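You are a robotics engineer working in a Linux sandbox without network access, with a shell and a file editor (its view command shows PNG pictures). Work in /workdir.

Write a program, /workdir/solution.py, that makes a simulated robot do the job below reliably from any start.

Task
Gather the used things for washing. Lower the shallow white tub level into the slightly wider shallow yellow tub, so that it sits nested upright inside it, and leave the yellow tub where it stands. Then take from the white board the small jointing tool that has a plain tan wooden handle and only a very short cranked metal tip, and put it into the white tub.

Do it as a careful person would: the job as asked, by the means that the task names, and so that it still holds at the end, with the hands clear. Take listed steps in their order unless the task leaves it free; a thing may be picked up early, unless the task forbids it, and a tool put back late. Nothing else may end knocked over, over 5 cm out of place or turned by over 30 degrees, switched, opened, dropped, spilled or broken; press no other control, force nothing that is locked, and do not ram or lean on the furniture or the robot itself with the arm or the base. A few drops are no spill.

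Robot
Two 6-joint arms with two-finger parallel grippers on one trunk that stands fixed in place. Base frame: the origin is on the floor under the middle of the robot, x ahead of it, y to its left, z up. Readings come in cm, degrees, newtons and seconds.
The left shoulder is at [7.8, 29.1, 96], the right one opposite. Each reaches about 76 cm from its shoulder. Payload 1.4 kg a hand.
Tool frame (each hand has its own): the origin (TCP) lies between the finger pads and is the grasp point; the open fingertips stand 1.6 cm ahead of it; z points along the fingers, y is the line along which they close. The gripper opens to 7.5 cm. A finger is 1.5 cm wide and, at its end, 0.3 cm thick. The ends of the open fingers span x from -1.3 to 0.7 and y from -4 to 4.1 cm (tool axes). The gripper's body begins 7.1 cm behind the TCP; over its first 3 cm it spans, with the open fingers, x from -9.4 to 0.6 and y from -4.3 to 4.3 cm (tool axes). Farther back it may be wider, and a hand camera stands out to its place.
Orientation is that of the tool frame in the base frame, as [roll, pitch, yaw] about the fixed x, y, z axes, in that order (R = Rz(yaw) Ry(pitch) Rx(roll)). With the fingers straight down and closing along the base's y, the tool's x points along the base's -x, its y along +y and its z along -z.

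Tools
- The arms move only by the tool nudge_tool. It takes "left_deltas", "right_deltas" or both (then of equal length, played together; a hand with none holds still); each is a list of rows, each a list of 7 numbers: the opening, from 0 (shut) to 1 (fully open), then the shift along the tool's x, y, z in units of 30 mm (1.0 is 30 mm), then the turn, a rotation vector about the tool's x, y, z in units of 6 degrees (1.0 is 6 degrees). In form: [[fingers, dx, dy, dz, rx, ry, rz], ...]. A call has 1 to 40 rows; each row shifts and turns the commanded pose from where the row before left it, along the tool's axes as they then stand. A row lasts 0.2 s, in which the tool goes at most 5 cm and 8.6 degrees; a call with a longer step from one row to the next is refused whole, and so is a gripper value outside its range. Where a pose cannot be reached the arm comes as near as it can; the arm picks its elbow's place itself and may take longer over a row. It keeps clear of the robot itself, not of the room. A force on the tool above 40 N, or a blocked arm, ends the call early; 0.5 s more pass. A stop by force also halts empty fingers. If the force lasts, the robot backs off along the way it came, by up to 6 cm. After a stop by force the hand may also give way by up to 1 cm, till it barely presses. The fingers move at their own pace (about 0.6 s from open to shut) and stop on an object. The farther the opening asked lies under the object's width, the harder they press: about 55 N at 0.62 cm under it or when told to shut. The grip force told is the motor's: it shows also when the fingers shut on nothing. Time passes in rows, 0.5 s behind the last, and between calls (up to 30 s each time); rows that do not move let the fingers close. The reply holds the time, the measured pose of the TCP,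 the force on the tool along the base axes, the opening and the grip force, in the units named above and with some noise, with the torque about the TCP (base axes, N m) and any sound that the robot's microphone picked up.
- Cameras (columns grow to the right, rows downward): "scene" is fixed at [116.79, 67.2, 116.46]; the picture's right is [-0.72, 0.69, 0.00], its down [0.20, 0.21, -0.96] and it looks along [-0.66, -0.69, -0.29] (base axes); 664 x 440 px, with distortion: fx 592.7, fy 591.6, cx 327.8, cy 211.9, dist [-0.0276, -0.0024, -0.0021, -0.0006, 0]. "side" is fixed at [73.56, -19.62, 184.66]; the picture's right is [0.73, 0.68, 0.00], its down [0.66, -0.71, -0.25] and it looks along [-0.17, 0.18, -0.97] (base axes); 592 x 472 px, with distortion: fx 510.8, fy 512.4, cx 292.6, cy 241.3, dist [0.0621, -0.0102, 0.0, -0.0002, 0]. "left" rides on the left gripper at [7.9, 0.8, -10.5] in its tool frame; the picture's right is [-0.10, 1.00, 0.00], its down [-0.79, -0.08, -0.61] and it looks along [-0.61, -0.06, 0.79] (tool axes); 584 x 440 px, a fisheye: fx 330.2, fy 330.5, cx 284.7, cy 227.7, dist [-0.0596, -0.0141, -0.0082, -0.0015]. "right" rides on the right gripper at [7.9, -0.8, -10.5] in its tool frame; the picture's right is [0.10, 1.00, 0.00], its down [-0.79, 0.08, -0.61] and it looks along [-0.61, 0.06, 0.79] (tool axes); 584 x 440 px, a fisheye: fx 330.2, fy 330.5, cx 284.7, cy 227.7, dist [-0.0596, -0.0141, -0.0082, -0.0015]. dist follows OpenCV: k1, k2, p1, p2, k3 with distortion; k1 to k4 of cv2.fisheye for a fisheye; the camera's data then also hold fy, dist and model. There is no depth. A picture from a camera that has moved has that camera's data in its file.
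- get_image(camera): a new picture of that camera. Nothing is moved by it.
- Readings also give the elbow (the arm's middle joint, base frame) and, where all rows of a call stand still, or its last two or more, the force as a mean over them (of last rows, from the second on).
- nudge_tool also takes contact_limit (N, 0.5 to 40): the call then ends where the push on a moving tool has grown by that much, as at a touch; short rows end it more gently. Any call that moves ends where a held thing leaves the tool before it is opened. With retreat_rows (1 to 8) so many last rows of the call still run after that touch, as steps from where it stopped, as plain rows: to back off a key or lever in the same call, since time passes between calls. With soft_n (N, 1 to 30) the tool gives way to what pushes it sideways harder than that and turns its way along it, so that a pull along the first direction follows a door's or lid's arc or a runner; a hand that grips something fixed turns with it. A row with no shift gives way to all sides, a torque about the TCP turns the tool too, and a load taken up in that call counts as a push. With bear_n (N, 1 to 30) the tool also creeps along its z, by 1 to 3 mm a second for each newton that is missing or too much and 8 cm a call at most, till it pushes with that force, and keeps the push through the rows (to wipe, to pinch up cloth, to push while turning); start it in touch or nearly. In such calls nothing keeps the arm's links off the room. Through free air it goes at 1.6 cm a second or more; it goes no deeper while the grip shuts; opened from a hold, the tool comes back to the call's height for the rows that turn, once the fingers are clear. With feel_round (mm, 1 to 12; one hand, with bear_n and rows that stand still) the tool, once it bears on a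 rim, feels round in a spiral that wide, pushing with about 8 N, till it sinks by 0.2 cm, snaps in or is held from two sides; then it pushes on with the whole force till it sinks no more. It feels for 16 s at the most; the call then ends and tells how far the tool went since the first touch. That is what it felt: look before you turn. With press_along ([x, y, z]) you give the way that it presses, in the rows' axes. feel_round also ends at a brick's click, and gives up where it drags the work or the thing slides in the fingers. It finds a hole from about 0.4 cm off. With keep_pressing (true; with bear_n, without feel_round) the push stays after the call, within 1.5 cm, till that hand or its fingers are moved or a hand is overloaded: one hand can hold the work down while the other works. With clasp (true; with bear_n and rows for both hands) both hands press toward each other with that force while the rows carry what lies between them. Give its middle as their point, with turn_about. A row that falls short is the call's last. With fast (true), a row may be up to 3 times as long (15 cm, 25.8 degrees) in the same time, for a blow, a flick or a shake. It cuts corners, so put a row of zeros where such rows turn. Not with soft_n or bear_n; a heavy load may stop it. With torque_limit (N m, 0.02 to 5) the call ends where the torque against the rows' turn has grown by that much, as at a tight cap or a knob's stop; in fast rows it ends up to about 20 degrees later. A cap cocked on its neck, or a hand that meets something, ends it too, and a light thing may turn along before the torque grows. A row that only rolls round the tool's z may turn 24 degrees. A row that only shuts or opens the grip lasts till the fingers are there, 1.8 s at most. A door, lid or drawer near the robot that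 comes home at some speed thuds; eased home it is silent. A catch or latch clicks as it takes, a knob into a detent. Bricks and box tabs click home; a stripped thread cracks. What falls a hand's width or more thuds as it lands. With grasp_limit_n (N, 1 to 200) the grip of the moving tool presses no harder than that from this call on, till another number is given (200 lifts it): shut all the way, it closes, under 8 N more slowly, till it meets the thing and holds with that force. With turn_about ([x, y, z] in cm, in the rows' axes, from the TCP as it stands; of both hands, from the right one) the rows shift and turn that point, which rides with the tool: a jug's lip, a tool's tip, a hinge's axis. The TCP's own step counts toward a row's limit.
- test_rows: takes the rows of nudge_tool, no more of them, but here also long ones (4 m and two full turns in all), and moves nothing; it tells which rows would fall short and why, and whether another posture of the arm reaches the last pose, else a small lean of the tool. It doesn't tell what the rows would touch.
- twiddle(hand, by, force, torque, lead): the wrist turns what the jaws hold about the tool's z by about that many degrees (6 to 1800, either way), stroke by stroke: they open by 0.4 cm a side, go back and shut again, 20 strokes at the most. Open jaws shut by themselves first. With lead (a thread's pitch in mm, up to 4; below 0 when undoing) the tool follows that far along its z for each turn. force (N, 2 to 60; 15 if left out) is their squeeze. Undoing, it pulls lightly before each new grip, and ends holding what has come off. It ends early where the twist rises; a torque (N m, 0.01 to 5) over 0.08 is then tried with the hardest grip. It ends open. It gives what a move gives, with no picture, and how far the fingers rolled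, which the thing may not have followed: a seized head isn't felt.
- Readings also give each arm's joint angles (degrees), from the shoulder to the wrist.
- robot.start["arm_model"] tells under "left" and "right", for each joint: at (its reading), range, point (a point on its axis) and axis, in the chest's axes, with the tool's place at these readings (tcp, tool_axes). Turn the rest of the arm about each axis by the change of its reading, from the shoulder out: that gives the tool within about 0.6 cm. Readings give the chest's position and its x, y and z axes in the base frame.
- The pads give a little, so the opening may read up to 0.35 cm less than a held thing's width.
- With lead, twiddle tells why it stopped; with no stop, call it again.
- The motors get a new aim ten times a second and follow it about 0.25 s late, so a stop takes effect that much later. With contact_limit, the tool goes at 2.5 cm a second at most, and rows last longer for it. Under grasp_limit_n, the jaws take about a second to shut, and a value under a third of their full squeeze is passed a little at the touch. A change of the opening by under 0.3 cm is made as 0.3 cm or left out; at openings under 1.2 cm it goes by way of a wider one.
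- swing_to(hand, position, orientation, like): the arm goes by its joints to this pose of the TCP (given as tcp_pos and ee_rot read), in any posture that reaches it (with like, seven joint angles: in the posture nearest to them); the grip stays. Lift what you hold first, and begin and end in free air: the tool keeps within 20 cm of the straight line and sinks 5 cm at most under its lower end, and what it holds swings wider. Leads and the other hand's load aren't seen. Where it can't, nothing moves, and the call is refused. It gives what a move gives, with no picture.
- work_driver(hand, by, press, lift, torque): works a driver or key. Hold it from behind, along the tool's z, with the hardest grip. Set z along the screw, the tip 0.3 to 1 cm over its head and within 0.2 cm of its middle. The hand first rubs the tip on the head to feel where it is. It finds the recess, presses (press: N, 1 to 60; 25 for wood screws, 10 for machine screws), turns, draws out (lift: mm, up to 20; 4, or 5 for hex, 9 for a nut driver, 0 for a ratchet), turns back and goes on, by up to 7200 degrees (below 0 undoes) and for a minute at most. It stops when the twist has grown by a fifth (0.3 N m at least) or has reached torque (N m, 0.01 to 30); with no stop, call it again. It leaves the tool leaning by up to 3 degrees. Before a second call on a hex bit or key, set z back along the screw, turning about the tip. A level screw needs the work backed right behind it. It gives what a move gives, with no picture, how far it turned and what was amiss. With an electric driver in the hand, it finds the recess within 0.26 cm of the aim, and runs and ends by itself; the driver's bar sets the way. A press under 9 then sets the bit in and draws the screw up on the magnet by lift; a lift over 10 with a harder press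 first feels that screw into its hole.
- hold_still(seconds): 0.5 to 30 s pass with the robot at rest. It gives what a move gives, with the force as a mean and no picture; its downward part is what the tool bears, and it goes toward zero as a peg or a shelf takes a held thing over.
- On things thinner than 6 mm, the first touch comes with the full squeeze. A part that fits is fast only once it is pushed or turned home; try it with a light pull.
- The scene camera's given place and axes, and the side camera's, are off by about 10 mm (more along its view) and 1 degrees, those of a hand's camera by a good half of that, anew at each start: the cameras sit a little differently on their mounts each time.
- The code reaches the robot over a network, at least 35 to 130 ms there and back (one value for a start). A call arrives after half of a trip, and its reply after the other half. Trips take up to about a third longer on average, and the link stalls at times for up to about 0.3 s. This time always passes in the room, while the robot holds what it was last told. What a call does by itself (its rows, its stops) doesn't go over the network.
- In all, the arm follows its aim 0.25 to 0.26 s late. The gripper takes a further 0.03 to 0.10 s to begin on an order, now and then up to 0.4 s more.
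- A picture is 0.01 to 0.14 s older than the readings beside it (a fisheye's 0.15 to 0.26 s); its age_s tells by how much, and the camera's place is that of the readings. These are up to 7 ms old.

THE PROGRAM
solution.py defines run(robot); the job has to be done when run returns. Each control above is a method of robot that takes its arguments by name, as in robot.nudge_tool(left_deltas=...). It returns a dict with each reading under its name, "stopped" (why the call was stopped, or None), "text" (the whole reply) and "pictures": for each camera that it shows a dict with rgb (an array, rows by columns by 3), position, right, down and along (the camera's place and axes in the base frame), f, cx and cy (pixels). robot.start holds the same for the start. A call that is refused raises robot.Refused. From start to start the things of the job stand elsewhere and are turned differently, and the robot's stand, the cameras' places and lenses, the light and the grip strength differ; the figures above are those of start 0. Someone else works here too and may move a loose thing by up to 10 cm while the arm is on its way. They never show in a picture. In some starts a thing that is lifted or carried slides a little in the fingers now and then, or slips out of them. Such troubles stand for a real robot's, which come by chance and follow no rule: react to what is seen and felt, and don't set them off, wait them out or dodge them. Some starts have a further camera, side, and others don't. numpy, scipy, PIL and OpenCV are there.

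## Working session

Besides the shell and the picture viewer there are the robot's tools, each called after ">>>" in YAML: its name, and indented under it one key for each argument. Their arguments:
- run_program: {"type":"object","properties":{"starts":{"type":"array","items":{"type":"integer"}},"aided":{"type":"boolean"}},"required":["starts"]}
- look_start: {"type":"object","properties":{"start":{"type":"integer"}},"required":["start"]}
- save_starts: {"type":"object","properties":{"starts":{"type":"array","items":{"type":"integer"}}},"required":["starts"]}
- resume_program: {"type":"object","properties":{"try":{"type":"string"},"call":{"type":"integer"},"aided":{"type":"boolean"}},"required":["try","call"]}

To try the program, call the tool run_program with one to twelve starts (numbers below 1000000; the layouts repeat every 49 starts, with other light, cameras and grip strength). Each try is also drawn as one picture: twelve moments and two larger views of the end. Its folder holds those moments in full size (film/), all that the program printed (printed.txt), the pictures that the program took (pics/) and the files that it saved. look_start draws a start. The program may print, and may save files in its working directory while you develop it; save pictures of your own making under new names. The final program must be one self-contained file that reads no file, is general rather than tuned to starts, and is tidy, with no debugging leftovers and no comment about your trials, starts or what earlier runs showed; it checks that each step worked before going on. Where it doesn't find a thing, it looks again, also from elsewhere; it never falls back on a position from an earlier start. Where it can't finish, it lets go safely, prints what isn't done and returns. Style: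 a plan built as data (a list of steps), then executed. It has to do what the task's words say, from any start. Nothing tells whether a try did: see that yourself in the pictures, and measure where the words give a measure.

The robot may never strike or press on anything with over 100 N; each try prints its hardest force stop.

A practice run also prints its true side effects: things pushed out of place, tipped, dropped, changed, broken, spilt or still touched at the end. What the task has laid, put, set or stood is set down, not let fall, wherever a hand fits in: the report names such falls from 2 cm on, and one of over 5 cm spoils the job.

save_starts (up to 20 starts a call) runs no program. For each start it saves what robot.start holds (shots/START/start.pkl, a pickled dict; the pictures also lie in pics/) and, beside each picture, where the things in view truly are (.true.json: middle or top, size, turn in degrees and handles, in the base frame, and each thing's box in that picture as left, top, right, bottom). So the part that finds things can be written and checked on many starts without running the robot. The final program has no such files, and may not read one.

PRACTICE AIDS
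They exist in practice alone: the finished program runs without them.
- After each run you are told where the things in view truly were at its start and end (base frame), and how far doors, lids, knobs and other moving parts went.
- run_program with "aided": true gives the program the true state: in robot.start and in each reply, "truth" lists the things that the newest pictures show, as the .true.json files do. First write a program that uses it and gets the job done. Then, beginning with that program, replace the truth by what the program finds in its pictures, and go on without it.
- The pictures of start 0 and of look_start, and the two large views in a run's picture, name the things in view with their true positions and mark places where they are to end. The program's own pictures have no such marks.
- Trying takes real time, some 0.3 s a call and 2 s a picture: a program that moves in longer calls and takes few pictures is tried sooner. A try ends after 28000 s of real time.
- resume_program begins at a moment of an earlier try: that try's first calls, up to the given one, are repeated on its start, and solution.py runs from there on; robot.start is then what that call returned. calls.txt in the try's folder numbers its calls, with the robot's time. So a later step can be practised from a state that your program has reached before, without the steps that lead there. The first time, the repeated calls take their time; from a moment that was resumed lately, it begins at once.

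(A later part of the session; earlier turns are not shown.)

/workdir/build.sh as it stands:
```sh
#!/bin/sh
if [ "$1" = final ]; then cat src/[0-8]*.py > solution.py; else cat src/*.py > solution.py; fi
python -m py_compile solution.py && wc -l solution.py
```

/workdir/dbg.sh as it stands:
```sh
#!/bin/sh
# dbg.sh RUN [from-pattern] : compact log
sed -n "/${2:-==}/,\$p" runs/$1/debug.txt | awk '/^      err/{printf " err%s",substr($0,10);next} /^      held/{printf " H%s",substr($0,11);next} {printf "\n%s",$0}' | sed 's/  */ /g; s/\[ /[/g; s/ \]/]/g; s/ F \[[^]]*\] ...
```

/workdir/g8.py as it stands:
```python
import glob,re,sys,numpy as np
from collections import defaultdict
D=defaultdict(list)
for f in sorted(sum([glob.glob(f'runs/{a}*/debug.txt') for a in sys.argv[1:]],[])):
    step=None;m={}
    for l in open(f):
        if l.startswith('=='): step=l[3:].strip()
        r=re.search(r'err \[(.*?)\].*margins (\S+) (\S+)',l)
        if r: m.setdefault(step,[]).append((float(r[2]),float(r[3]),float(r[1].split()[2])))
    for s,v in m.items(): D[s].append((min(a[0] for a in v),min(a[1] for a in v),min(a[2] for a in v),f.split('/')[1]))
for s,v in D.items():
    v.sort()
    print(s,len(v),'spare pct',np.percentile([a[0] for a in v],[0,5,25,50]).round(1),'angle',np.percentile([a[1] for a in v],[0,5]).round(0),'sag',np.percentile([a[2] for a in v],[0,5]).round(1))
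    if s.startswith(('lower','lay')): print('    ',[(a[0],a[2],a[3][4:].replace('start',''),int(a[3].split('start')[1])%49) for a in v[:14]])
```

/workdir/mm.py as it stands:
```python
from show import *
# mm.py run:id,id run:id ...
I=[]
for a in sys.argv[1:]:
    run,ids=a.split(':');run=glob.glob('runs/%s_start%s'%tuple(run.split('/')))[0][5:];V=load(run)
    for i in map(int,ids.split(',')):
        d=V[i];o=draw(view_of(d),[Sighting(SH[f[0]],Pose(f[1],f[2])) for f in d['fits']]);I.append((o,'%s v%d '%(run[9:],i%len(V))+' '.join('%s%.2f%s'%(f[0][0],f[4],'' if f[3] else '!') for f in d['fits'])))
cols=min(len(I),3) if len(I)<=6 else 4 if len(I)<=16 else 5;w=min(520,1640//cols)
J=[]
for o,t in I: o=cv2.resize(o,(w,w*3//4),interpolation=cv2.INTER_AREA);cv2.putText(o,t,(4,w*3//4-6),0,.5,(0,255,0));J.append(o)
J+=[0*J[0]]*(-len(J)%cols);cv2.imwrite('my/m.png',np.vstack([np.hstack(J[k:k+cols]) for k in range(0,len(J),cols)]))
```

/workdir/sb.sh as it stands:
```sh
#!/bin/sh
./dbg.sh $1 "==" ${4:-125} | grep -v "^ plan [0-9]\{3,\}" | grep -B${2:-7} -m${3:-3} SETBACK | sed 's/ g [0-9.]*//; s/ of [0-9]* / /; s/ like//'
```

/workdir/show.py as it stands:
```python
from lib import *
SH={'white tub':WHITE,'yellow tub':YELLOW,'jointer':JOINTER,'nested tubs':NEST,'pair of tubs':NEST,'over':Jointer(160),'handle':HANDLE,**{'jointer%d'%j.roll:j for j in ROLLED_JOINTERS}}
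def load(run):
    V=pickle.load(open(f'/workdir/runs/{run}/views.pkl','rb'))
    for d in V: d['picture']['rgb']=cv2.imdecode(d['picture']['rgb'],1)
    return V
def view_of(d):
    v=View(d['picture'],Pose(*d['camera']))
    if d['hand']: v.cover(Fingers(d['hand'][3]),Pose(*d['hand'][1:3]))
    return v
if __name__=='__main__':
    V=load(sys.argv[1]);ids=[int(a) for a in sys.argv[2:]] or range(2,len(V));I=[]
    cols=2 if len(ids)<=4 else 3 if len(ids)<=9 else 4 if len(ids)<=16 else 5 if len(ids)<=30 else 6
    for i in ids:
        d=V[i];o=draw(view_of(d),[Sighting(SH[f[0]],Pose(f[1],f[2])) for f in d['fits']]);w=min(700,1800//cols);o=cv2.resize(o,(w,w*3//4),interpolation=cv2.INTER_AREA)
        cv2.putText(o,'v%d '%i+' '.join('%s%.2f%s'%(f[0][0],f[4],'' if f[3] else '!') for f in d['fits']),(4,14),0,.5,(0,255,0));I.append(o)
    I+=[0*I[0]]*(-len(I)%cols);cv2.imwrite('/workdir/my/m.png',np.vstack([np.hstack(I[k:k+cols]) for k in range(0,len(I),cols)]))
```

>>> run_program:
  starts: [2039,1002,268,547,1040,516]

```text
start 2039: the program ran to its end; ended at 291 s after 139 calls; force stops 0; side effects: none; picture: runs/050_start2039/film.png
truly, at the start (base frame, cm): adhesive tub middle [58.5, 26.8, 79.4], turned 135.0 degrees; mortar tub middle [45.7, -1.4, 79.7], turned -71.0 degrees; short jointer middle [59.5, -28.8, 79.2], turned 22.0 degrees
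truly, at the end (base frame, cm): adhesive tub middle [45.5, -2.5, 80.7], turned 100.0 degrees; mortar tub middle [45.5, -2.6, 79.7], turned -71.0 degrees; short jointer middle [47.9, -2.6, 82.6], turned 40.0 degrees; pointing jointer middle [64.3, -39.1, 79.2], turned -14.0 degrees
truly, parts that move: safety drawer slides from 0 (shut) to 330 (open) mm: 0 at the start, 0 to 0 on the way, 0 at the end
Setback in 'lower it into the yellow tub': practice stop inside the tub
Setback in 'see that it is nested': the white tub isn't seen in the yellow one
Setback in 'lay it into the white tub': practice stop inside the tub
Setback in 'see that it lies in the tub': the white tub still looks empty
Done: the tubs are nested and the jointer lies in the white one.
cpu 74 views 52

start 1002: the program ran to its end; ended at 277 s after 124 calls; force stops 0; side effects: none; picture: runs/050_start1002/film.png
truly, at the start (base frame, cm): adhesive tub middle [65.9, 21.5, 79.4], turned 132.0 degrees; mortar tub middle [49.3, -8.8, 79.7], turned 67.0 degrees; short jointer middle [63.0, -32.3, 79.2], turned 22.0 degrees
truly, at the end (base frame, cm): adhesive tub middle [49.2, -8.8, 80.7], turned 95.0 degrees; mortar tub middle [49.3, -8.7, 79.7], turned 68.0 degrees; short jointer middle [51.3, -9.0, 82.6], turned 34.0 degrees
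truly, parts that move: safety drawer slides from 0 (shut) to 330 (open) mm: 0 at the start, 0 to 0 on the way, 0 at the end; fixings drawer slides from 0 (shut) to 330 (open) mm: 0 at the start, 0 to 0 on the way, 0 at the end
Setback in 'lower it into the yellow tub': practice stop inside the tub
Setback in 'see that it is nested': the white tub isn't seen in the yellow one
Setback in 'lay it into the white tub': practice stop inside the tub
Setback in 'see that it lies in the tub': the white tub still looks empty
Done: the tubs are nested and the jointer lies in the white one.
cpu 71 views 48

start 268: the program ran to its end; ended at 306 s after 144 calls; force stops 0; side effects: none; picture: runs/050_start268/film.png
truly, at the start (base frame, cm): adhesive tub middle [48.6, 24.2, 79.4], turned 132.0 degrees; mortar tub middle [39.5, -18.9, 79.7], turned 166.0 degrees; short jointer middle [77.4, -23.3, 79.2], turned 67.0 degrees
truly, at the end (base frame, cm): adhesive tub middle [38.1, -19.3, 80.7], turned 64.0 degrees; mortar tub middle [38.0, -19.3, 79.7], turned 167.0 degrees; short jointer middle [40.3, -19.4, 82.9], turned 34.0 degrees
truly, parts that move: safety drawer slides from 0 (shut) to 330 (open) mm: 0 at the start, 0 to 0 on the way, 0 at the end; fixings drawer slides from 0 (shut) to 330 (open) mm: 0 at the start, 0 to 0 on the way, 0 at the end
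Setback in 'lower it into the yellow tub': practice stop inside the tub
Setback in 'see that it is nested': the white tub isn't seen in the yellow one
Setback in 'lay it into the white tub': practice stop inside the tub
Setback in 'see that it lies in the tub': the white tub still looks empty
Done: the tubs are nested and the jointer lies in the white one.
cpu 71 views 50

start 547: the program ran to its end; ended at 379 s after 171 calls; force stops 0; side effects: none; picture: runs/050_start547/film.png
truly, at the start (base frame, cm): adhesive tub middle [81.7, 30.9, 79.4], turned -158.0 degrees; mortar tub middle [60.5, 22.0, 79.7], turned -123.0 degrees; short jointer middle [59.5, -28.8, 79.2], turned 22.0 degrees; pointing jointer middle [64.3, -39.1, 79.2], turned -14.0 degrees; flat jointer middle [76.3, -25.9, 79.3], turned -39.0 degrees; tongue trowel middle [76.4, -36.3, 79.9], turned 14.0 degrees; finishing trowel middle [68.6, -55.6, 80.3], turned -166.0 degrees; tan rag middle [67.2, -5.4, 76.5], its own corners [[75.3, -0.7, 76.9], [61.1, -3.8, 76.3], [62.8, -13.5, 76.7], [65.6, 0.5, 76.3]], 62% lying open
truly, at the end (base frame, cm): adhesive tub middle [60.3, 21.8, 80.7], turned -161.0 degrees; mortar tub middle [60.4, 21.7, 79.7], turned -125.0 degrees; short jointer middle [61.2, 23.9, 82.6], turned 110.0 degrees; pointing jointer middle [64.3, -39.1, 79.2], turned -14.0 degrees
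truly, parts that move: safety drawer slides from 0 (shut) to 330 (open) mm: 0 at the start, 0 to 0 on the way, 0 at the end; fixings drawer slides from 0 (shut) to 330 (open) mm: 0 at the start, 0 to 0 on the way, 0 at the end
Setback in 'lower it into the yellow tub': practice stop inside the tub
Setback in 'see that it is nested': the white tub isn't seen in the yellow one
Setback in 'pick up the jointer': stopped in row 6 (right hand): the held thing left the tool; the commanded pose is now the measured one
Setback in 'lay it into the white tub': practice stop inside the tub
Setback in 'see that it lies in the tub': the white tub still looks empty
Done: the tubs are nested and the jointer lies in the white one.
cpu 93 views 55

start 1040: the program ran to its end; ended at 330 s after 150 calls; force stops 0; side effects: none; picture: runs/050_start1040/film.png
truly, at the start (base frame, cm): adhesive tub middle [75.7, 34.3, 79.4], turned 42.0 degrees; mortar tub middle [63.9, 9.7, 79.7], turned -146.0 degrees; short jointer middle [63.0, -32.3, 79.2], turned 22.0 degrees; pointing jointer middle [67.8, -42.6, 79.2], turned -14.0 degrees; flat jointer middle [79.8, -29.4, 79.3], turned -39.0 degrees; tan rag middle [70.7, -9.0, 76.5], its own corners [[78.9, -4.2, 76.9], [64.7, -7.3, 76.3], [66.3, -17.1, 76.7], [69.2, -3.0, 76.3]], 62% lying open; tongue trowel middle [80.0, -39.9, 79.9], turned 14.0 degrees; finishing trowel middle [72.1, -59.2, 80.3], turned -166.0 degrees
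truly, at the end (base frame, cm): adhesive tub middle [63.1, 9.4, 80.7], turned 25.0 degrees; mortar tub middle [63.1, 9.5, 79.7], turned -144.0 degrees; short jointer middle [65.5, 9.3, 82.7], turned 47.0 degrees
truly, parts that move: safety drawer slides from 0 (shut) to 330 (open) mm: 0 at the start, 0 to 0 on the way, 0 at the end; fixings drawer slides from 0 (shut) to 330 (open) mm: 0 at the start, 0 to 0 on the way, 0 at the end
Setback in 'lower it into the yellow tub': practice stop inside the tub
Setback in 'see that it is nested': the white tub isn't seen in the yellow one
Setback in 'lay it into the white tub': practice stop inside the tub
Setback in 'see that it lies in the tub': the white tub still looks empty
Done: the tubs are nested and the jointer lies in the white one.
cpu 75 views 52

start 516: the program ran to its end; ended at 314 s after 144 calls; force stops 0; side effects: none; picture: runs/050_start516/film.png
truly, at the start (base frame, cm): adhesive tub middle [45.6, 28.6, 79.4], turned -89.0 degrees; mortar tub middle [46.6, -10.6, 79.7], turned -88.0 degrees; short jointer middle [72.4, -38.3, 79.2], turned 67.0 degrees; tan rag middle [61.3, -16.4, 76.5], its own corners [[63.8, -7.2, 76.9], [55.9, -19.4, 76.3], [64.0, -25.2, 76.7], [56.0, -13.2, 76.3]], 62% lying open; safety drawer middle [48.5, -8.2, 63.4], slid to 0.0 (shut 0.0, open 33.0)
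truly, at the end (base frame, cm): adhesive tub middle [46.5, -10.8, 80.7], turned -140.0 degrees; mortar tub middle [46.3, -10.8, 79.7], turned -88.0 degrees; short jointer middle [49.2, -10.7, 82.6], turned 55.0 degrees
truly, parts that move: safety drawer slides from 0 (shut) to 330 (open) mm: 0 at the start, 0 to 0 on the way, 0 at the end; fixings drawer slides from 0 (shut) to 330 (open) mm: 0 at the start, 0 to 0 on the way, 0 at the end
Setback in 'lower it into the yellow tub': practice stop inside the tub
Setback in 'see that it is nested': the white tub isn't seen in the yellow one
Setback in 'lay it into the white tub': practice stop inside the tub
Setback in 'see that it lies in the tub': the white tub still looks empty
Done: the tubs are nested and the jointer lies in the white one.
cpu 79 views 53
```

```bash
cd /workdir && python g8.py 050 | grep -A1 "^lower\|^lay"; ./build.sh; python -c "print([49*k+l for k,l in zip(range(45,57),(30,22,23,26,0,11,8,41,13,4,46,37))])"
```

```text
lower it into the yellow tub 6 spare pct [0.9 1.  1.2 1.8] angle [27. 28.] sag [-0.9 -0.9]
     [(0.9, -0.8, '516', 26), (1.1, -0.6, '1002', 22), (1.6, -0.9, '268', 23), (2.0, -0.9, '1040', 11), (2.2, -0.6, '547', 8), (2.9, -0.6, '2039', 30)]
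--
lay it into the white tub 6 spare pct [-0.2 -0.   0.8  2.4] angle [11. 11.] sag [-3.7 -3.4]
     [(-0.2, -3.7, '1040', 11), (0.4, -2.4, '547', 8), (1.9, -0.9, '268', 23), (2.9, -0.4, '2039', 30), (3.1, -0.2, '1002', 22), (3.3, -0.9, '516', 26)]
1594 solution.py
[2235, 2276, 2326, 2378, 2401, 2461, 2507, 2589, 2610, 2650, 2741, 2781]
```

>>> run_program:
  starts: [2235,2276,2326,2378,2401,2461,2507,2589,2610,2650,2741,2781]

```text
start 2235: the program ran to its end; ended at 157 s after 69 calls; force stops 0; side effects: none; picture: runs/051_start2235/film.png
truly, at the start (base frame, cm): adhesive tub middle [58.5, 26.8, 79.4], turned 135.0 degrees; mortar tub middle [45.7, -1.4, 79.7], turned -71.0 degrees; short jointer middle [59.5, -28.8, 79.2], turned 22.0 degrees
truly, at the end (base frame, cm): adhesive tub middle [45.7, -1.7, 80.7], turned 103.0 degrees; mortar tub middle [45.6, -1.8, 79.7], turned -72.0 degrees; short jointer middle [48.2, -1.8, 82.6], turned 43.0 degrees; pointing jointer middle [64.3, -39.1, 79.2], turned -14.0 degrees
truly, parts that move: safety drawer slides from 0 (shut) to 330 (open) mm: 0 at the start, 0 to 0 on the way, 0 at the end
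Done: the tubs are nested and the jointer lies in the white one.
cpu 51 views 27

start 2276: the program ran to its end; ended at 141 s after 61 calls; force stops 0; side effects: none; picture: runs/051_start2276/film.png
truly, at the start (base frame, cm): adhesive tub middle [65.9, 21.5, 79.4], turned 132.0 degrees; mortar tub middle [49.3, -8.8, 79.7], turned 67.0 degrees; short jointer middle [63.0, -32.3, 79.2], turned 22.0 degrees
truly, at the end (base frame, cm): adhesive tub middle [49.3, -8.8, 80.7], turned 94.0 degrees; mortar tub middle [49.3, -8.7, 79.7], turned 67.0 degrees; short jointer middle [51.6, -9.3, 82.6], turned 34.0 degrees
truly, parts that move: safety drawer slides from 0 (shut) to 330 (open) mm: 0 at the start, 0 to 0 on the way, 0 at the end; fixings drawer slides from 0 (shut) to 330 (open) mm: 0 at the start, 0 to 0 on the way, 0 at the end
Done: the tubs are nested and the jointer lies in the white one.
cpu 46 views 26

start 2326: the program ran to its end; ended at 194 s after 81 calls; force stops 0; side effects: none; picture: runs/051_start2326/film.png
truly, at the start (base frame, cm): adhesive tub middle [48.6, 24.2, 79.4], turned 132.0 degrees; mortar tub middle [39.5, -18.9, 79.7], turned 166.0 degrees; short jointer middle [77.4, -23.3, 79.2], turned 67.0 degrees
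truly, at the end (base frame, cm): adhesive tub middle [39.3, -18.9, 80.7], turned 104.0 degrees; mortar tub middle [39.2, -18.9, 79.7], turned 165.0 degrees; short jointer middle [41.1, -19.2, 83.2], turned 23.0 degrees
truly, parts that move: safety drawer slides from 0 (shut) to 330 (open) mm: 0 at the start, 0 to 0 on the way, 0 at the end; fixings drawer slides from 0 (shut) to 330 (open) mm: 0 at the start, 0 to 0 on the way, 0 at the end
Setback in 'pick up the jointer': stopped in row 10 (right hand): the held thing left the tool; the commanded pose is now the measured one
Done: the tubs are nested and the jointer lies in the white one.
cpu 59 views 29

start 2378: the program ran to its end; ended at 163 s after 68 calls; force stops 0; side effects: none; picture: runs/051_start2378/film.png
truly, at the start (base frame, cm): adhesive tub middle [45.6, 28.6, 79.4], turned -89.0 degrees; mortar tub middle [46.6, -10.6, 79.7], turned -88.0 degrees; short jointer middle [72.4, -38.3, 79.2], turned 67.0 degrees; tan rag middle [61.3, -16.4, 76.5], its own corners [[63.8, -7.2, 76.9], [55.9, -19.4, 76.3], [64.0, -25.2, 76.7], [56.0, -13.2, 76.3]], 62% lying open
truly, at the end (base frame, cm): adhesive tub middle [46.5, -10.7, 80.7], turned -116.0 degrees; mortar tub middle [46.5, -10.6, 79.7], turned -87.0 degrees; short jointer middle [48.8, -10.9, 82.8], turned 43.0 degrees
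truly, parts that move: safety drawer slides from 0 (shut) to 330 (open) mm: 0 at the start, 0 to 0 on the way, 0 at the end; fixings drawer slides from 0 (shut) to 330 (open) mm: 0 at the start, 0 to 0 on the way, 0 at the end
Done: the tubs are nested and the jointer lies in the white one.
cpu 54 views 27

start 2401: the program ran to its end; ended at 184 s after 82 calls; force stops 0; side effects: none; picture: runs/051_start2401/film.png
truly, at the start (base frame, cm): adhesive tub middle [79.0, 19.3, 79.4], turned 179.0 degrees; mortar tub middle [63.0, 4.7, 79.7], turned -143.0 degrees; short jointer middle [63.0, -32.3, 79.2], turned 22.0 degrees
truly, at the end (base frame, cm): adhesive tub middle [62.1, 5.2, 80.7], turned 171.0 degrees; mortar tub middle [62.2, 5.3, 79.7], turned -141.0 degrees; short jointer middle [64.5, 5.2, 82.7], turned 51.0 degrees
truly, parts that move: safety drawer slides from 0 (shut) to 330 (open) mm: 0 at the start, 0 to 0 on the way, 0 at the end; fixings drawer slides from 0 (shut) to 330 (open) mm: 0 at the start, 0 to 0 on the way, 0 at the end
Done: the tubs are nested and the jointer lies in the white one.
cpu 56 views 31

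start 2461: the program ran to its end; ended at 176 s after 73 calls; force stops 0; side effects: none; picture: runs/051_start2461/film.png
truly, at the start (base frame, cm): adhesive tub middle [75.7, 34.3, 79.4], turned 42.0 degrees; mortar tub middle [63.9, 9.7, 79.7], turned -146.0 degrees; short jointer middle [63.0, -32.3, 79.2], turned 22.0 degrees
truly, at the end (base frame, cm): adhesive tub middle [63.5, 9.3, 80.7], turned 22.0 degrees; mortar tub middle [63.5, 9.3, 79.7], turned -148.0 degrees; short jointer middle [65.6, 9.9, 83.1], turned 56.0 degrees
truly, parts that move: safety drawer slides from 0 (shut) to 330 (open) mm: 0 at the start, 0 to 0 on the way, 0 at the end; fixings drawer slides from 0 (shut) to 330 (open) mm: 0 at the start, 0 to 0 on the way, 0 at the end
Done: the tubs are nested and the jointer lies in the white one.
cpu 55 views 28

start 2507: the program ran to its end; ended at 192 s after 79 calls; force stops 0; side effects: none; picture: runs/051_start2507/film.png
truly, at the start (base frame, cm): adhesive tub middle [81.7, 30.9, 79.4], turned -158.0 degrees; mortar tub middle [60.5, 22.0, 79.7], turned -123.0 degrees; short jointer middle [59.5, -28.8, 79.2], turned 22.0 degrees; pointing jointer middle [64.3, -39.1, 79.2], turned -14.0 degrees; flat jointer middle [76.3, -25.9, 79.3], turned -39.0 degrees; tongue trowel middle [76.4, -36.3, 79.9], turned 14.0 degrees; tan rag middle [67.2, -5.4, 76.5], its own corners [[75.3, -0.7, 76.9], [61.1, -3.8, 76.3], [62.8, -13.5, 76.7], [65.6, 0.5, 76.3]], 62% lying open; finishing trowel middle [68.6, -55.6, 80.3], turned -166.0 degrees
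truly, at the end (base frame, cm): adhesive tub middle [60.3, 22.0, 80.7], turned -165.0 degrees; mortar tub middle [60.3, 22.0, 79.7], turned -124.0 degrees; short jointer middle [60.8, 24.0, 82.5], turned 101.0 degrees; pointing jointer middle [64.3, -39.1, 79.2], turned -14.0 degrees
truly, parts that move: safety drawer slides from 0 (shut) to 330 (open) mm: 0 at the start, 0 to 0 on the way, 0 at the end; fixings drawer slides from 0 (shut) to 330 (open) mm: 0 at the start, 0 to 0 on the way, 0 at the end
Done: the tubs are nested and the jointer lies in the white one.
cpu 56 views 29

start 2589: the program ran to its end; ended at 149 s after 61 calls; force stops 0; side effects: none; picture: runs/051_start2589/film.png
truly, at the start (base frame, cm): adhesive tub middle [71.0, 33.8, 79.4], turned -67.0 degrees; mortar tub middle [52.8, 25.2, 79.7], turned -118.0 degrees; short jointer middle [59.5, -21.7, 79.2], turned 22.0 degrees
truly, at the end (base frame, cm): adhesive tub middle [52.7, 25.5, 80.7], turned -46.0 degrees; mortar tub middle [52.7, 25.4, 79.7], turned -119.0 degrees; short jointer middle [53.6, 27.6, 82.4], turned 103.0 degrees
truly, parts that move: safety drawer slides from 0 (shut) to 330 (open) mm: 0 at the start, 0 to 0 on the way, 0 at the end; fixings drawer slides from 0 (shut) to 330 (open) mm: 0 at the start, 0 to 0 on the way, 0 at the end
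Done: the tubs are nested and the jointer lies in the white one.
cpu 47 views 24

start 2610: the program ran to its end; ended at 165 s after 69 calls; force stops 0; side effects: none; picture: runs/051_start2610/film.png
truly, at the start (base frame, cm): adhesive tub middle [65.5, 21.0, 79.4], turned -58.0 degrees; mortar tub middle [43.9, -8.5, 79.7], turned -152.0 degrees; short jointer middle [55.9, -25.2, 79.2], turned 22.0 degrees
truly, at the end (base frame, cm): adhesive tub middle [43.8, -8.6, 80.7], turned -113.0 degrees; mortar tub middle [43.9, -8.6, 79.7], turned -151.0 degrees; short jointer middle [46.1, -8.7, 82.8], turned 45.0 degrees; pointing jointer middle [60.7, -35.5, 79.2], turned -14.0 degrees
truly, parts that move: safety drawer slides from 0 (shut) to 330 (open) mm: 0 at the start, 0 to 0 on the way, 0 at the end
Done: the tubs are nested and the jointer lies in the white one.
cpu 60 views 29

start 2650: the program ran to its end; ended at 152 s after 68 calls; force stops 0; side effects: none; picture: runs/051_start2650/film.png
truly, at the start (base frame, cm): adhesive tub middle [62.2, 16.4, 79.4], turned 58.0 degrees; mortar tub middle [44.3, -7.6, 79.7], turned 36.0 degrees; short jointer middle [63.0, -32.3, 79.2], turned 22.0 degrees
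truly, at the end (base frame, cm): adhesive tub middle [44.2, -7.6, 80.7], turned 39.0 degrees; mortar tub middle [44.2, -7.7, 79.7], turned 35.0 degrees; short jointer middle [46.6, -7.6, 82.6], turned 42.0 degrees
truly, parts that move: safety drawer slides from 0 (shut) to 330 (open) mm: 0 at the start, 0 to 0 on the way, 0 at the end
Done: the tubs are nested and the jointer lies in the white one.
cpu 50 views 27

start 2741: the program ran to its end; ended at 141 s after 58 calls; force stops 0; side effects: none; picture: runs/051_start2741/film.png
truly, at the start (base frame, cm): adhesive tub middle [43.6, 18.2, 79.4], turned 63.0 degrees; mortar tub middle [34.7, -17.4, 79.7], turned 163.0 degrees; short jointer middle [72.4, -28.3, 79.2], turned 67.0 degrees; tan rag middle [61.3, -6.4, 76.5], its own corners [[63.8, 2.8, 76.9], [55.9, -9.4, 76.3], [64.0, -15.2, 76.7], [56.0, -3.2, 76.3]], 62% lying open; fixings drawer middle [48.5, 49.2, 63.4], slid to 0.0 (shut 0.0, open 33.0)
truly, at the end (base frame, cm): adhesive tub middle [34.7, -17.4, 80.7], turned 9.0 degrees; mortar tub middle [34.6, -17.5, 79.7], turned 164.0 degrees; short jointer middle [36.8, -17.5, 83.0], turned 35.0 degrees
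truly, parts that move: fixings drawer slides from 0 (shut) to 330 (open) mm: 0 at the start, 0 to 0 on the way, 0 at the end; safety drawer slides from 0 (shut) to 330 (open) mm: 0 at the start, 0 to 0 on the way, 0 at the end
Done: the tubs are nested and the jointer lies in the white one.
cpu 44 views 24

start 2781: the program ran to its end; ended at 307 s after 125 calls; force stops 0; side effects: none; picture: runs/051_start2781/film.png
truly, at the start (base frame, cm): adhesive tub middle [82.2, 34.2, 79.4], turned -62.0 degrees; mortar tub middle [62.1, 9.1, 79.7], turned 140.0 degrees; short jointer middle [63.0, -32.3, 79.2], turned 22.0 degrees
truly, at the end (base frame, cm): adhesive tub middle [61.8, 9.3, 80.7], turned -110.0 degrees; mortar tub middle [61.8, 9.2, 79.7], turned 138.0 degrees; short jointer middle [65.2, 9.7, 82.4], turned 51.0 degrees
truly, parts that move: safety drawer slides from 0 (shut) to 330 (open) mm: 0 at the start, 0 to 0 on the way, 0 at the end; fixings drawer slides from 0 (shut) to 330 (open) mm: 0 at the start, 0 to 0 on the way, 0 at the end
Setback in 'lay it into the white tub': the jointer isn't seen in the hand
Setback in 'see that it lies in the tub': the white tub still looks empty
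Done: the tubs are nested and the jointer lies in the white one.
cpu 95 views 43
```

```bash
cd /workdir && python g8.py 051 | grep -A1 "^lower\|^lay"; ./sb.sh 051_start2781 9 1 170; ./dbg.sh 050_start1040 "== lay it" 150 | grep "^ #" | sed -n 1,12p; ./dbg.sh 050_start516 "== lower it" 150 | grep "^ #" | sed -n 1,10p
```

```text
lower it into the yellow tub 12 spare pct [1.9 2.3 3.  3.4] angle [39. 39.] sag [-0.7 -0.5]
     [(1.9, -0.3, '2401', 0), (2.6, -0.4, '2276', 22), (3.0, -0.2, '2326', 23), (3.0, -0.2, '2781', 37), (3.1, -0.7, '2378', 26), (3.3, -0.3, '2650', 4), (3.4, -0.4, '2461', 11), (3.6, -0.1, '2741', 46), (4.4, -0.3, '2507', 8), (4.5, -0.1, '2610', 13), (4.8, -0.3, '2235', 30), (12.9, -0.2, '2589', 41)]
--
lay it into the white tub 12 spare pct [ 0.8  1.1  2.5 16.2] angle [10. 11.] sag [-1.3 -1.1]
     [(0.8, -0.4, '2461', 11), (1.4, -0.6, '2507', 8), (2.0, -1.3, '2781', 37), (2.7, -0.8, '2401', 0), (2.7, -0.7, '2589', 41), (13.7, -0.3, '2235', 30), (18.7, -0.1, '2610', 13), (20.7, -0.5, '2276', 22), (22.5, -0.3, '2650', 4), (24.5, -0.3, '2378', 26), (34.9, -0.9, '2326', 23), (35.3, -0.5, '2741', 46)]
 #69 t160 r n3 [62 -30 81.1] w 5.3 err [0 0.1 -0] 0.4 m 5.1 57
 v27 jointer OK 0.68 sc 0.71 seen 0.69 [61.4 -30.1 80.3] [-3 -6 17] mot 0.040
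 #71 t163 r n2 [62.1 -30.1 81] w 2.47 
 #72 t165 r n4 [61.6 -30 84.1] w 2.47 err [-0.5 0.1 -0.9] 2.0 m 4.3 51
 v28 jointer OK 0.49 sc 0.58 seen 0.73 [61 -30.2 83.4] [-3 -5 17] mot 0.049 H [0.9 0 0.3] [0 -157 2]
== lay it into the white tub
 plan 0.7 [57.8 33.3 -15.2 0.3 0.2]
 #74 t172 r n23 [58.1 7.8 92.9] w 2.45 err [-0.4 -0.1 -0.4] 1.2 m 5.9 67
 v29 jointer NO 0.12 sc 0.16 seen 0.69 [58.2 7.4 92] [4 -44 51] mot 0.028
SETBACK the jointer isn't seen in the hand
 #106 t211 r n22 [59.6 6.4 93.2] w 2.48 g 55.9 err [-0 -0.2 -0.2] 0.9 m 7.1 73
 #108 t216 r n12 [64.2 11.6 90.2] w 2.48 g 56.2 err [0.1 0.2 -0] 0.2 m 1.3 38
 #110 t221 r n10 [64.2 11.2 83.5] w 2.48 g 55.8 err [0.2 0 -0.2] 0.2 m 2.3 46
 #111 t224 r n6 [63.8 10.9 91] w 2.48 g 55.3 err [-0.4 -0.3 -3.7] 3.5 m 0.5 28
 #112 t225 r n2 [63.2 10.3 94.6] w 2.48 g 56.0 err [-0.6 -0.6 -0.1] 0.0 m -0.2 12
 #113 t232 r n28 [65.6 -29.7 82.3] w 2.48 g 55.6 err [0.4 0.6 0.3] 1.6 m 3.7 55
 #114 t233 r n3 [65.7 -30 80.5] w 2.48 g 56.3 err [0.5 0.3 0.3] 1.2 m 3.9 57
 #115 t235 r n2 [65.3 -30.2 80.2] w 2.48 g 56.2 err [0.1 0.1 -0.1] 0.3 m 3.9 57
 #116 t236 r n2 [65.4 -30.4 80.4] w 4.0 g 0.2 
 #117 t239 r n8 [64.1 -30 85.8] w 4.0 g 0.0 err [0.1 0.1 -0.1] 0.4 m 4.3 56
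 #118 t241 r n3 [63.8 -28.8 89.4] w 4.0 g 0.1 err [0.1 0.2 0.4] 0.6 m 3.6 50
 #119 t245 r n16 [25.1 -45.8 101.7] w 4.0 g 0.0 err [-0.1 0.3 -0.3] 0.8 m 12.1 8
 #18 t42 l n24 [49.4 -3 91.8] w 0.48 g 51.6 err [0.1 0 -0.1] 0.8 m 3.6 41
 #20 t45 l n3 [48.9 -5.3 89.8] w 0.48 g 51.1 err [-0.1 0 -0.8] 1.1 m 3.8 45
 #21 t47 l n2 [49 -5.2 89.9] w 0.48 g 51.1 err [-0 0.1 -0.7] 0.5 m 3.8 45
 #22 t48 l n1 [48.8 -5.2 90.4] w 0.48 g 50.8 err [-0.2 0.1 -0.2] 0.6 m 3.8 45
 #24 t51 l n2 [49.1 -5.6 91.3] w 0.48 g 51.2 err [0 -0 0.4] 0.7 m 3.0 41
 #25 t52 l n1 [49 -5.4 90.2] w 0.48 g 51.2 err [-0.2 0.2 -0.7] 1.2 m 3.0 41
 #26 t53 l n2 [49.1 -5.5 90.2] w 0.48 g 50.9 err [0 0 -0.6] 0.7 m 3.0 41
 #28 t56 l n1 [49 -5.6 91] w 0.48 g 51.1 err [-0.1 0 0.2] 0.2 m 2.9 41
 #30 t61 l n13 [48.9 -6 85] w 0.48 g 50.4 err [-0.2 -0.1 -0.1] 0.2 m 4.1 51
 #31 t63 l n6 [48.9 -6 94.7] w 0.48 g 51.6 err [-0 0 -0] 0.3 m 0.9 27
```

```bash
cd /workdir && python mm.py 051/2781:28,29,32 ; ./dbg.sh 051_start2781 "== lay it" 130 | sed -n 6,14p
```

```text
SETBACK the jointer isn't seen in the hand
 #76 t175 r n2 [58 7.5 95] w 2.45 g 56.0 err [-0.1 -0.2 0.3] 0.4 m 5.5 65
 #77 t181 r n26 [62.8 -29.3 83.7] w 2.33 g 48.5 err [0.8 0.7 0.6] 2.2 m 4.7 54
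 #78 t183 r n4 [63.3 -29.6 82.7] w 2.23 g 56.0 err [1.2 0.4 1.3] 3.1 m 5.1 57
 #79 t184 r n3 [63.3 -29.7 82.6] w 2.23 g 55.9 err [1.3 0.3 1.3] 3.1 m 5.1 57
 #80 t186 r n3 [63.2 -29.8 82.5] w 2.23 g 56.0 err [1.2 0.2 1.2] 3.4 m 5.1 57
 #81 t188 r n2 [61.3 -30 80.6] w 3.72 g 0.5 
 #82 t190 r n8 [59.4 -30.2 85] w 3.72 g 0.1 err [-0.7 -0.1 -1.3] 3.4 m 5.2 50
 #83 t192 r n3 [59.2 -30 88.5] w 3.72 g 0.1 err [-0.1 -0.1 0.2] 0.3 m 3.9 40
```

View /workdir/my/m.png

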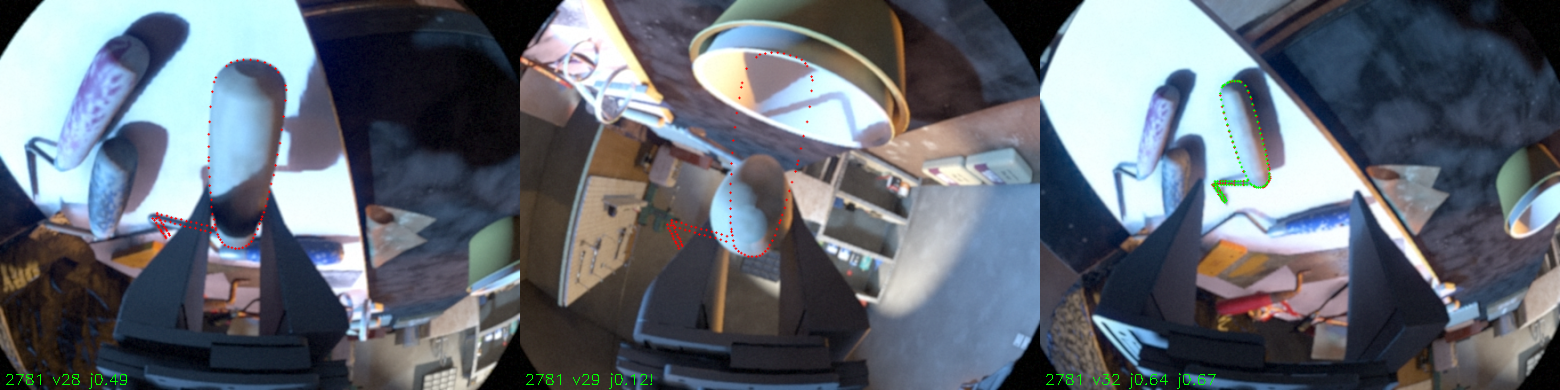

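```bash
cd /workdir && ./build.sh final && awk 'length>120{print FNR": "length}' solution.py; grep -c "pickle\|_LOG\|practice" solution.py; cp solution.py final_candidate.py; md5sum solution.py
```

```text
1530 solution.py
0
ef9c0018742829b0b55e300cbb4f76f2  solution.py
```

>>> run_program:
  starts: [3001,3005,3009,3013,3017,3019,3025,3029,3033,3037,3041,3045]

```text
start 3001: the program ran to its end; ended at 149 s after 62 calls; force stops 0; side effects: none; picture: runs/052_start3001/film.png
truly, at the start (base frame, cm): adhesive tub middle [63.4, 11.9, 79.4], turned -65.0 degrees; mortar tub middle [49.6, -4.8, 79.7], turned 139.0 degrees; short jointer middle [63.0, -32.3, 79.2], turned 22.0 degrees
truly, at the end (base frame, cm): adhesive tub middle [49.0, -5.2, 80.7], turned -93.0 degrees; mortar tub middle [49.1, -5.1, 79.7], turned 142.0 degrees; short jointer middle [51.2, -5.6, 82.9], turned 36.0 degrees
truly, parts that move: safety drawer slides from 0 (shut) to 330 (open) mm: 0 at the start, 0 to 0 on the way, 0 at the end
Done: the tubs are nested and the jointer lies in the white one.

start 3005: the program ran to its end; ended at 821 s after 247 calls; force stops 0; side effects: short jointer on the floor; picture: runs/052_start3005/film.png
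truly, at the start (base frame, cm): adhesive tub middle [65.6, 25.6, 79.4], turned 123.0 degrees; mortar tub middle [55.2, 3.0, 79.7], turned 41.0 degrees; short jointer middle [55.9, -32.3, 79.2], turned 22.0 degrees; tan rag middle [63.6, -9.0, 76.5], its own corners [[71.8, -4.2, 76.9], [57.6, -7.3, 76.3], [59.3, -17.1, 76.7], [62.1, -3.0, 76.3]], 62% lying open
truly, at the end (base frame, cm): adhesive tub middle [55.3, 3.1, 80.7], turned 90.0 degrees; mortar tub middle [55.3, 3.2, 79.7], turned 41.0 degrees; short jointer middle [63.9, -61.9, 0.5], turned 102.0 degrees; pointing jointer middle [60.7, -42.7, 79.2], turned -12.0 degrees
truly, parts that move: safety drawer slides from 0 (shut) to 330 (open) mm: 0 at the start, 0 to 0 on the way, 0 at the end; fixings drawer slides from 0 (shut) to 330 (open) mm: 0 at the start, 0 to 0 on the way, 0 at the end
Setback in 'pick up the jointer': stopped in row 8 (right hand): the held thing left the tool; the commanded pose is now the measured one
Setback in 'lay it into the white tub': stopped in row 6 (right hand): the held thing left the tool; the commanded pose is now the measured one
Setback in 'see that it lies in the tub': the white tub still looks empty
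Setback in 'find the jointer': can't find the jointer
Setback in 'find the jointer': can't find the jointer
Setback in 'find the jointer': can't find the jointer
Not done: put the jointer into the white tub

start 3009: the program ran to its end; ended at 145 s after 60 calls; force stops 0; side effects: none; picture: runs/052_start3009/film.png
truly, at the start (base frame, cm): adhesive tub middle [61.4, 14.4, 79.4], turned -41.0 degrees; mortar tub middle [45.4, -3.4, 79.7], turned 138.0 degrees; short jointer middle [63.0, -25.2, 79.2], turned 22.0 degrees
truly, at the end (base frame, cm): adhesive tub middle [45.4, -3.0, 80.7], turned -63.0 degrees; mortar tub middle [45.3, -3.1, 79.7], turned 135.0 degrees; short jointer middle [47.7, -3.1, 82.7], turned 41.0 degrees
truly, parts that move: safety drawer slides from 0 (shut) to 330 (open) mm: 0 at the start, 0 to 0 on the way, 0 at the end
Done: the tubs are nested and the jointer lies in the white one.

start 3013: the program ran to its end; ended at 151 s after 63 calls; force stops 0; side effects: none; picture: runs/052_start3013/film.png
truly, at the start (base frame, cm): adhesive tub middle [70.1, 29.9, 79.4], turned -152.0 degrees; mortar tub middle [55.5, 4.7, 79.7], turned -143.0 degrees; short jointer middle [63.0, -32.3, 79.2], turned 22.0 degrees
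truly, at the end (base frame, cm): adhesive tub middle [55.1, 4.4, 80.7], turned 155.0 degrees; mortar tub middle [55.1, 4.5, 79.7], turned -140.0 degrees; short jointer middle [57.4, 4.8, 82.6], turned 51.0 degrees
truly, parts that move: safety drawer slides from 0 (shut) to 330 (open) mm: 0 at the start, 0 to 0 on the way, 0 at the end; fixings drawer slides from 0 (shut) to 330 (open) mm: 0 at the start, 0 to 0 on the way, 0 at the end
Done: the tubs are nested and the jointer lies in the white one.

start 3017: the program ran to its end; ended at 135 s after 59 calls; force stops 0; side effects: none; picture: runs/052_start3017/film.png
truly, at the start (base frame, cm): adhesive tub middle [70.6, 9.1, 79.4], turned -35.0 degrees; mortar tub middle [40.3, 2.8, 79.7], turned -122.0 degrees; short jointer middle [55.9, -32.3, 79.2], turned 22.0 degrees
truly, at the end (base frame, cm): adhesive tub middle [40.2, 2.7, 80.7], turned -23.0 degrees; mortar tub middle [40.1, 2.6, 79.7], turned -123.0 degrees; short jointer middle [43.0, 2.7, 82.5], turned 53.0 degrees; pointing jointer middle [60.7, -42.6, 79.2], turned -14.0 degrees
truly, parts that move: safety drawer slides from 0 (shut) to 330 (open) mm: 0 at the start, 0 to 0 on the way, 0 at the end
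Done: the tubs are nested and the jointer lies in the white one.

start 3019: the program ran to its end; ended at 138 s after 58 calls; force stops 0; side effects: none; picture: runs/052_start3019/film.png
truly, at the start (base frame, cm): adhesive tub middle [58.5, 26.8, 79.4], turned 135.0 degrees; mortar tub middle [45.7, -1.4, 79.7], turned -71.0 degrees; short jointer middle [59.5, -28.8, 79.2], turned 22.0 degrees
truly, at the end (base frame, cm): adhesive tub middle [45.8, -1.8, 80.7], turned 105.0 degrees; mortar tub middle [45.8, -1.7, 79.7], turned -71.0 degrees; short jointer middle [48.1, -2.0, 82.8], turned 43.0 degrees; pointing jointer middle [64.3, -39.1, 79.2], turned -14.0 degrees
truly, parts that move: safety drawer slides from 0 (shut) to 330 (open) mm: 0 at the start, 0 to 0 on the way, 0 at the end; fixings drawer slides from 0 (shut) to 330 (open) mm: 0 at the start, 0 to 0 on the way, 0 at the end
Done: the tubs are nested and the jointer lies in the white one.

start 3025: the program ran to its end; ended at 250 s after 106 calls; force stops 0; side effects: none; picture: runs/052_start3025/film.png
truly, at the start (base frame, cm): adhesive tub middle [67.5, 18.5, 79.4], turned -106.0 degrees; mortar tub middle [55.4, 3.1, 79.7], turned -150.0 degrees; short jointer middle [59.5, -28.8, 79.2], turned 22.0 degrees
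truly, at the end (base frame, cm): adhesive tub middle [55.1, 2.9, 80.7], turned -144.0 degrees; mortar tub middle [55.2, 3.0, 79.7], turned -149.0 degrees; short jointer middle [57.4, 2.6, 82.8], turned 41.0 degrees; pointing jointer middle [64.2, -39.2, 79.2], turned -13.0 degrees
truly, parts that move: safety drawer slides from 0 (shut) to 330 (open) mm: 0 at the start, 0 to 0 on the way, 0 at the end; fixings drawer slides from 0 (shut) to 330 (open) mm: 0 at the start, 0 to 0 on the way, 0 at the end
Setback in 'lay it into the white tub': stopped in row 4 (right hand): the held thing left the tool; the commanded pose is now the measured one
Setback in 'see that it lies in the tub': the white tub still looks empty
Setback in 'pick up the jointer': stopped in row 8 (right hand): the held thing left the tool; the commanded pose is now the measured one
Done: the tubs are nested and the jointer lies in the white one.

start 3029: the program ran to its end; ended at 144 s after 62 calls; force stops 0; side effects: none; picture: runs/052_start3029/film.png
truly, at the start (base frame, cm): adhesive tub middle [68.4, 32.4, 79.4], turned 148.0 degrees; mortar tub middle [54.0, 11.0, 79.7], turned -13.0 degrees; short jointer middle [59.5, -28.8, 79.2], turned 22.0 degrees; pointing jointer middle [64.3, -39.1, 79.2], turned -14.0 degrees; flat jointer middle [76.3, -25.9, 79.3], turned -39.0 degrees; tongue trowel middle [76.4, -36.3, 79.9], turned 14.0 degrees; tan rag middle [67.2, -5.4, 76.5], its own corners [[75.3, -0.7, 76.9], [61.1, -3.8, 76.3], [62.8, -13.5, 76.7], [65.6, 0.5, 76.3]], 62% lying open; finishing trowel middle [68.6, -55.6, 80.3], turned -166.0 degrees
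truly, at the end (base frame, cm): adhesive tub middle [53.2, 11.2, 80.7], turned 104.0 degrees; mortar tub middle [53.3, 11.3, 79.7], turned -10.0 degrees; short jointer middle [56.0, 11.0, 82.7], turned 55.0 degrees; pointing jointer middle [64.3, -39.1, 79.2], turned -14.0 degrees
truly, parts that move: safety drawer slides from 0 (shut) to 330 (open) mm: 0 at the start, 0 to 0 on the way, 0 at the end; fixings drawer slides from 0 (shut) to 330 (open) mm: 0 at the start, 0 to 0 on the way, 0 at the end
Done: the tubs are nested and the jointer lies in the white one.

start 3033: the program ran to its end; ended at 143 s after 63 calls; force stops 0; side effects: none; picture: runs/052_start3033/film.png
truly, at the start (base frame, cm): adhesive tub middle [59.5, 11.3, 79.4], turned -115.0 degrees; mortar tub middle [37.3, -1.6, 79.7], turned -77.0 degrees; short jointer middle [55.9, -32.3, 79.2], turned 22.0 degrees; tan rag middle [63.6, -8.9, 76.5], its own corners [[71.8, -4.2, 76.9], [57.6, -7.3, 76.3], [59.3, -17.0, 76.7], [62.1, -3.0, 76.3]], 62% lying open
truly, at the end (base frame, cm): adhesive tub middle [37.2, -1.5, 80.7], turned -136.0 degrees; mortar tub middle [37.1, -1.6, 79.7], turned -79.0 degrees; short jointer middle [39.5, -1.4, 82.8], turned 47.0 degrees; pointing jointer middle [60.7, -42.6, 79.2], turned -14.0 degrees
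truly, parts that move: safety drawer slides from 0 (shut) to 330 (open) mm: 0 at the start, 0 to 0 on the way, 0 at the end
Done: the tubs are nested and the jointer lies in the white one.

start 3037: the program ran to its end; ended at 207 s after 91 calls; force stops 0; side effects: none; picture: runs/052_start3037/film.png
truly, at the start (base frame, cm): adhesive tub middle [65.8, 18.7, 79.4], turned -144.0 degrees; mortar tub middle [53.5, -2.1, 79.7], turned -131.0 degrees; short jointer middle [66.5, -28.8, 79.2], turned 22.0 degrees
truly, at the end (base frame, cm): adhesive tub middle [52.5, 0.2, 80.7], turned -177.0 degrees; mortar tub middle [52.6, 0.3, 79.7], turned -135.0 degrees; short jointer middle [54.1, 1.9, 82.5], turned 1.0 degrees
truly, parts that move: safety drawer slides from 0 (shut) to 330 (open) mm: 0 at the start, 0 to 0 on the way, 0 at the end
Setback in 'lay it into the white tub': stopped in row 5 (right hand): the held thing left the tool; the commanded pose is now the measured one
Setback in 'see that it lies in the tub': the white tub still looks empty
Done: the tubs are nested and the jointer lies in the white one.

start 3041: the program ran to its end; ended at 145 s after 62 calls; force stops 0; side effects: none; picture: runs/052_start3041/film.png
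truly, at the start (base frame, cm): adhesive tub middle [64.4, 28.8, 79.4], turned 168.0 degrees; mortar tub middle [55.8, 5.9, 79.7], turned 127.0 degrees; short jointer middle [55.9, -32.3, 79.2], turned 22.0 degrees
truly, at the end (base frame, cm): adhesive tub middle [55.7, 5.8, 80.7], turned 135.0 degrees; mortar tub middle [55.7, 5.9, 79.7], turned 128.0 degrees; short jointer middle [58.1, 5.6, 82.6], turned 43.0 degrees; pointing jointer middle [60.7, -42.6, 79.2], turned -14.0 degrees
truly, parts that move: safety drawer slides from 0 (shut) to 330 (open) mm: 0 at the start, 0 to 0 on the way, 0 at the end; fixings drawer slides from 0 (shut) to 330 (open) mm: 0 at the start, 0 to 0 on the way, 0 at the end
Done: the tubs are nested and the jointer lies in the white one.

start 3045: the program ran to its end; ended at 149 s after 62 calls; force stops 0; side effects: none; picture: runs/052_start3045/film.png
truly, at the start (base frame, cm): adhesive tub middle [71.9, 23.4, 79.4], turned -24.0 degrees; mortar tub middle [60.3, 8.3, 79.7], turned 148.0 degrees; short jointer middle [59.5, -28.8, 79.2], turned 22.0 degrees
truly, at the end (base frame, cm): adhesive tub middle [60.2, 8.3, 80.7], turned -69.0 degrees; mortar tub middle [60.2, 8.4, 79.7], turned 152.0 degrees; short jointer middle [62.7, 8.5, 82.7], turned 59.0 degrees; pointing jointer middle [64.3, -39.1, 79.2], turned -14.0 degrees
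truly, parts that move: safety drawer slides from 0 (shut) to 330 (open) mm: 0 at the start, 0 to 0 on the way, 0 at the end; fixings drawer slides from 0 (shut) to 330 (open) mm: 0 at the start, 0 to 0 on the way, 0 at the end
Done: the tubs are nested and the jointer lies in the white one.
```

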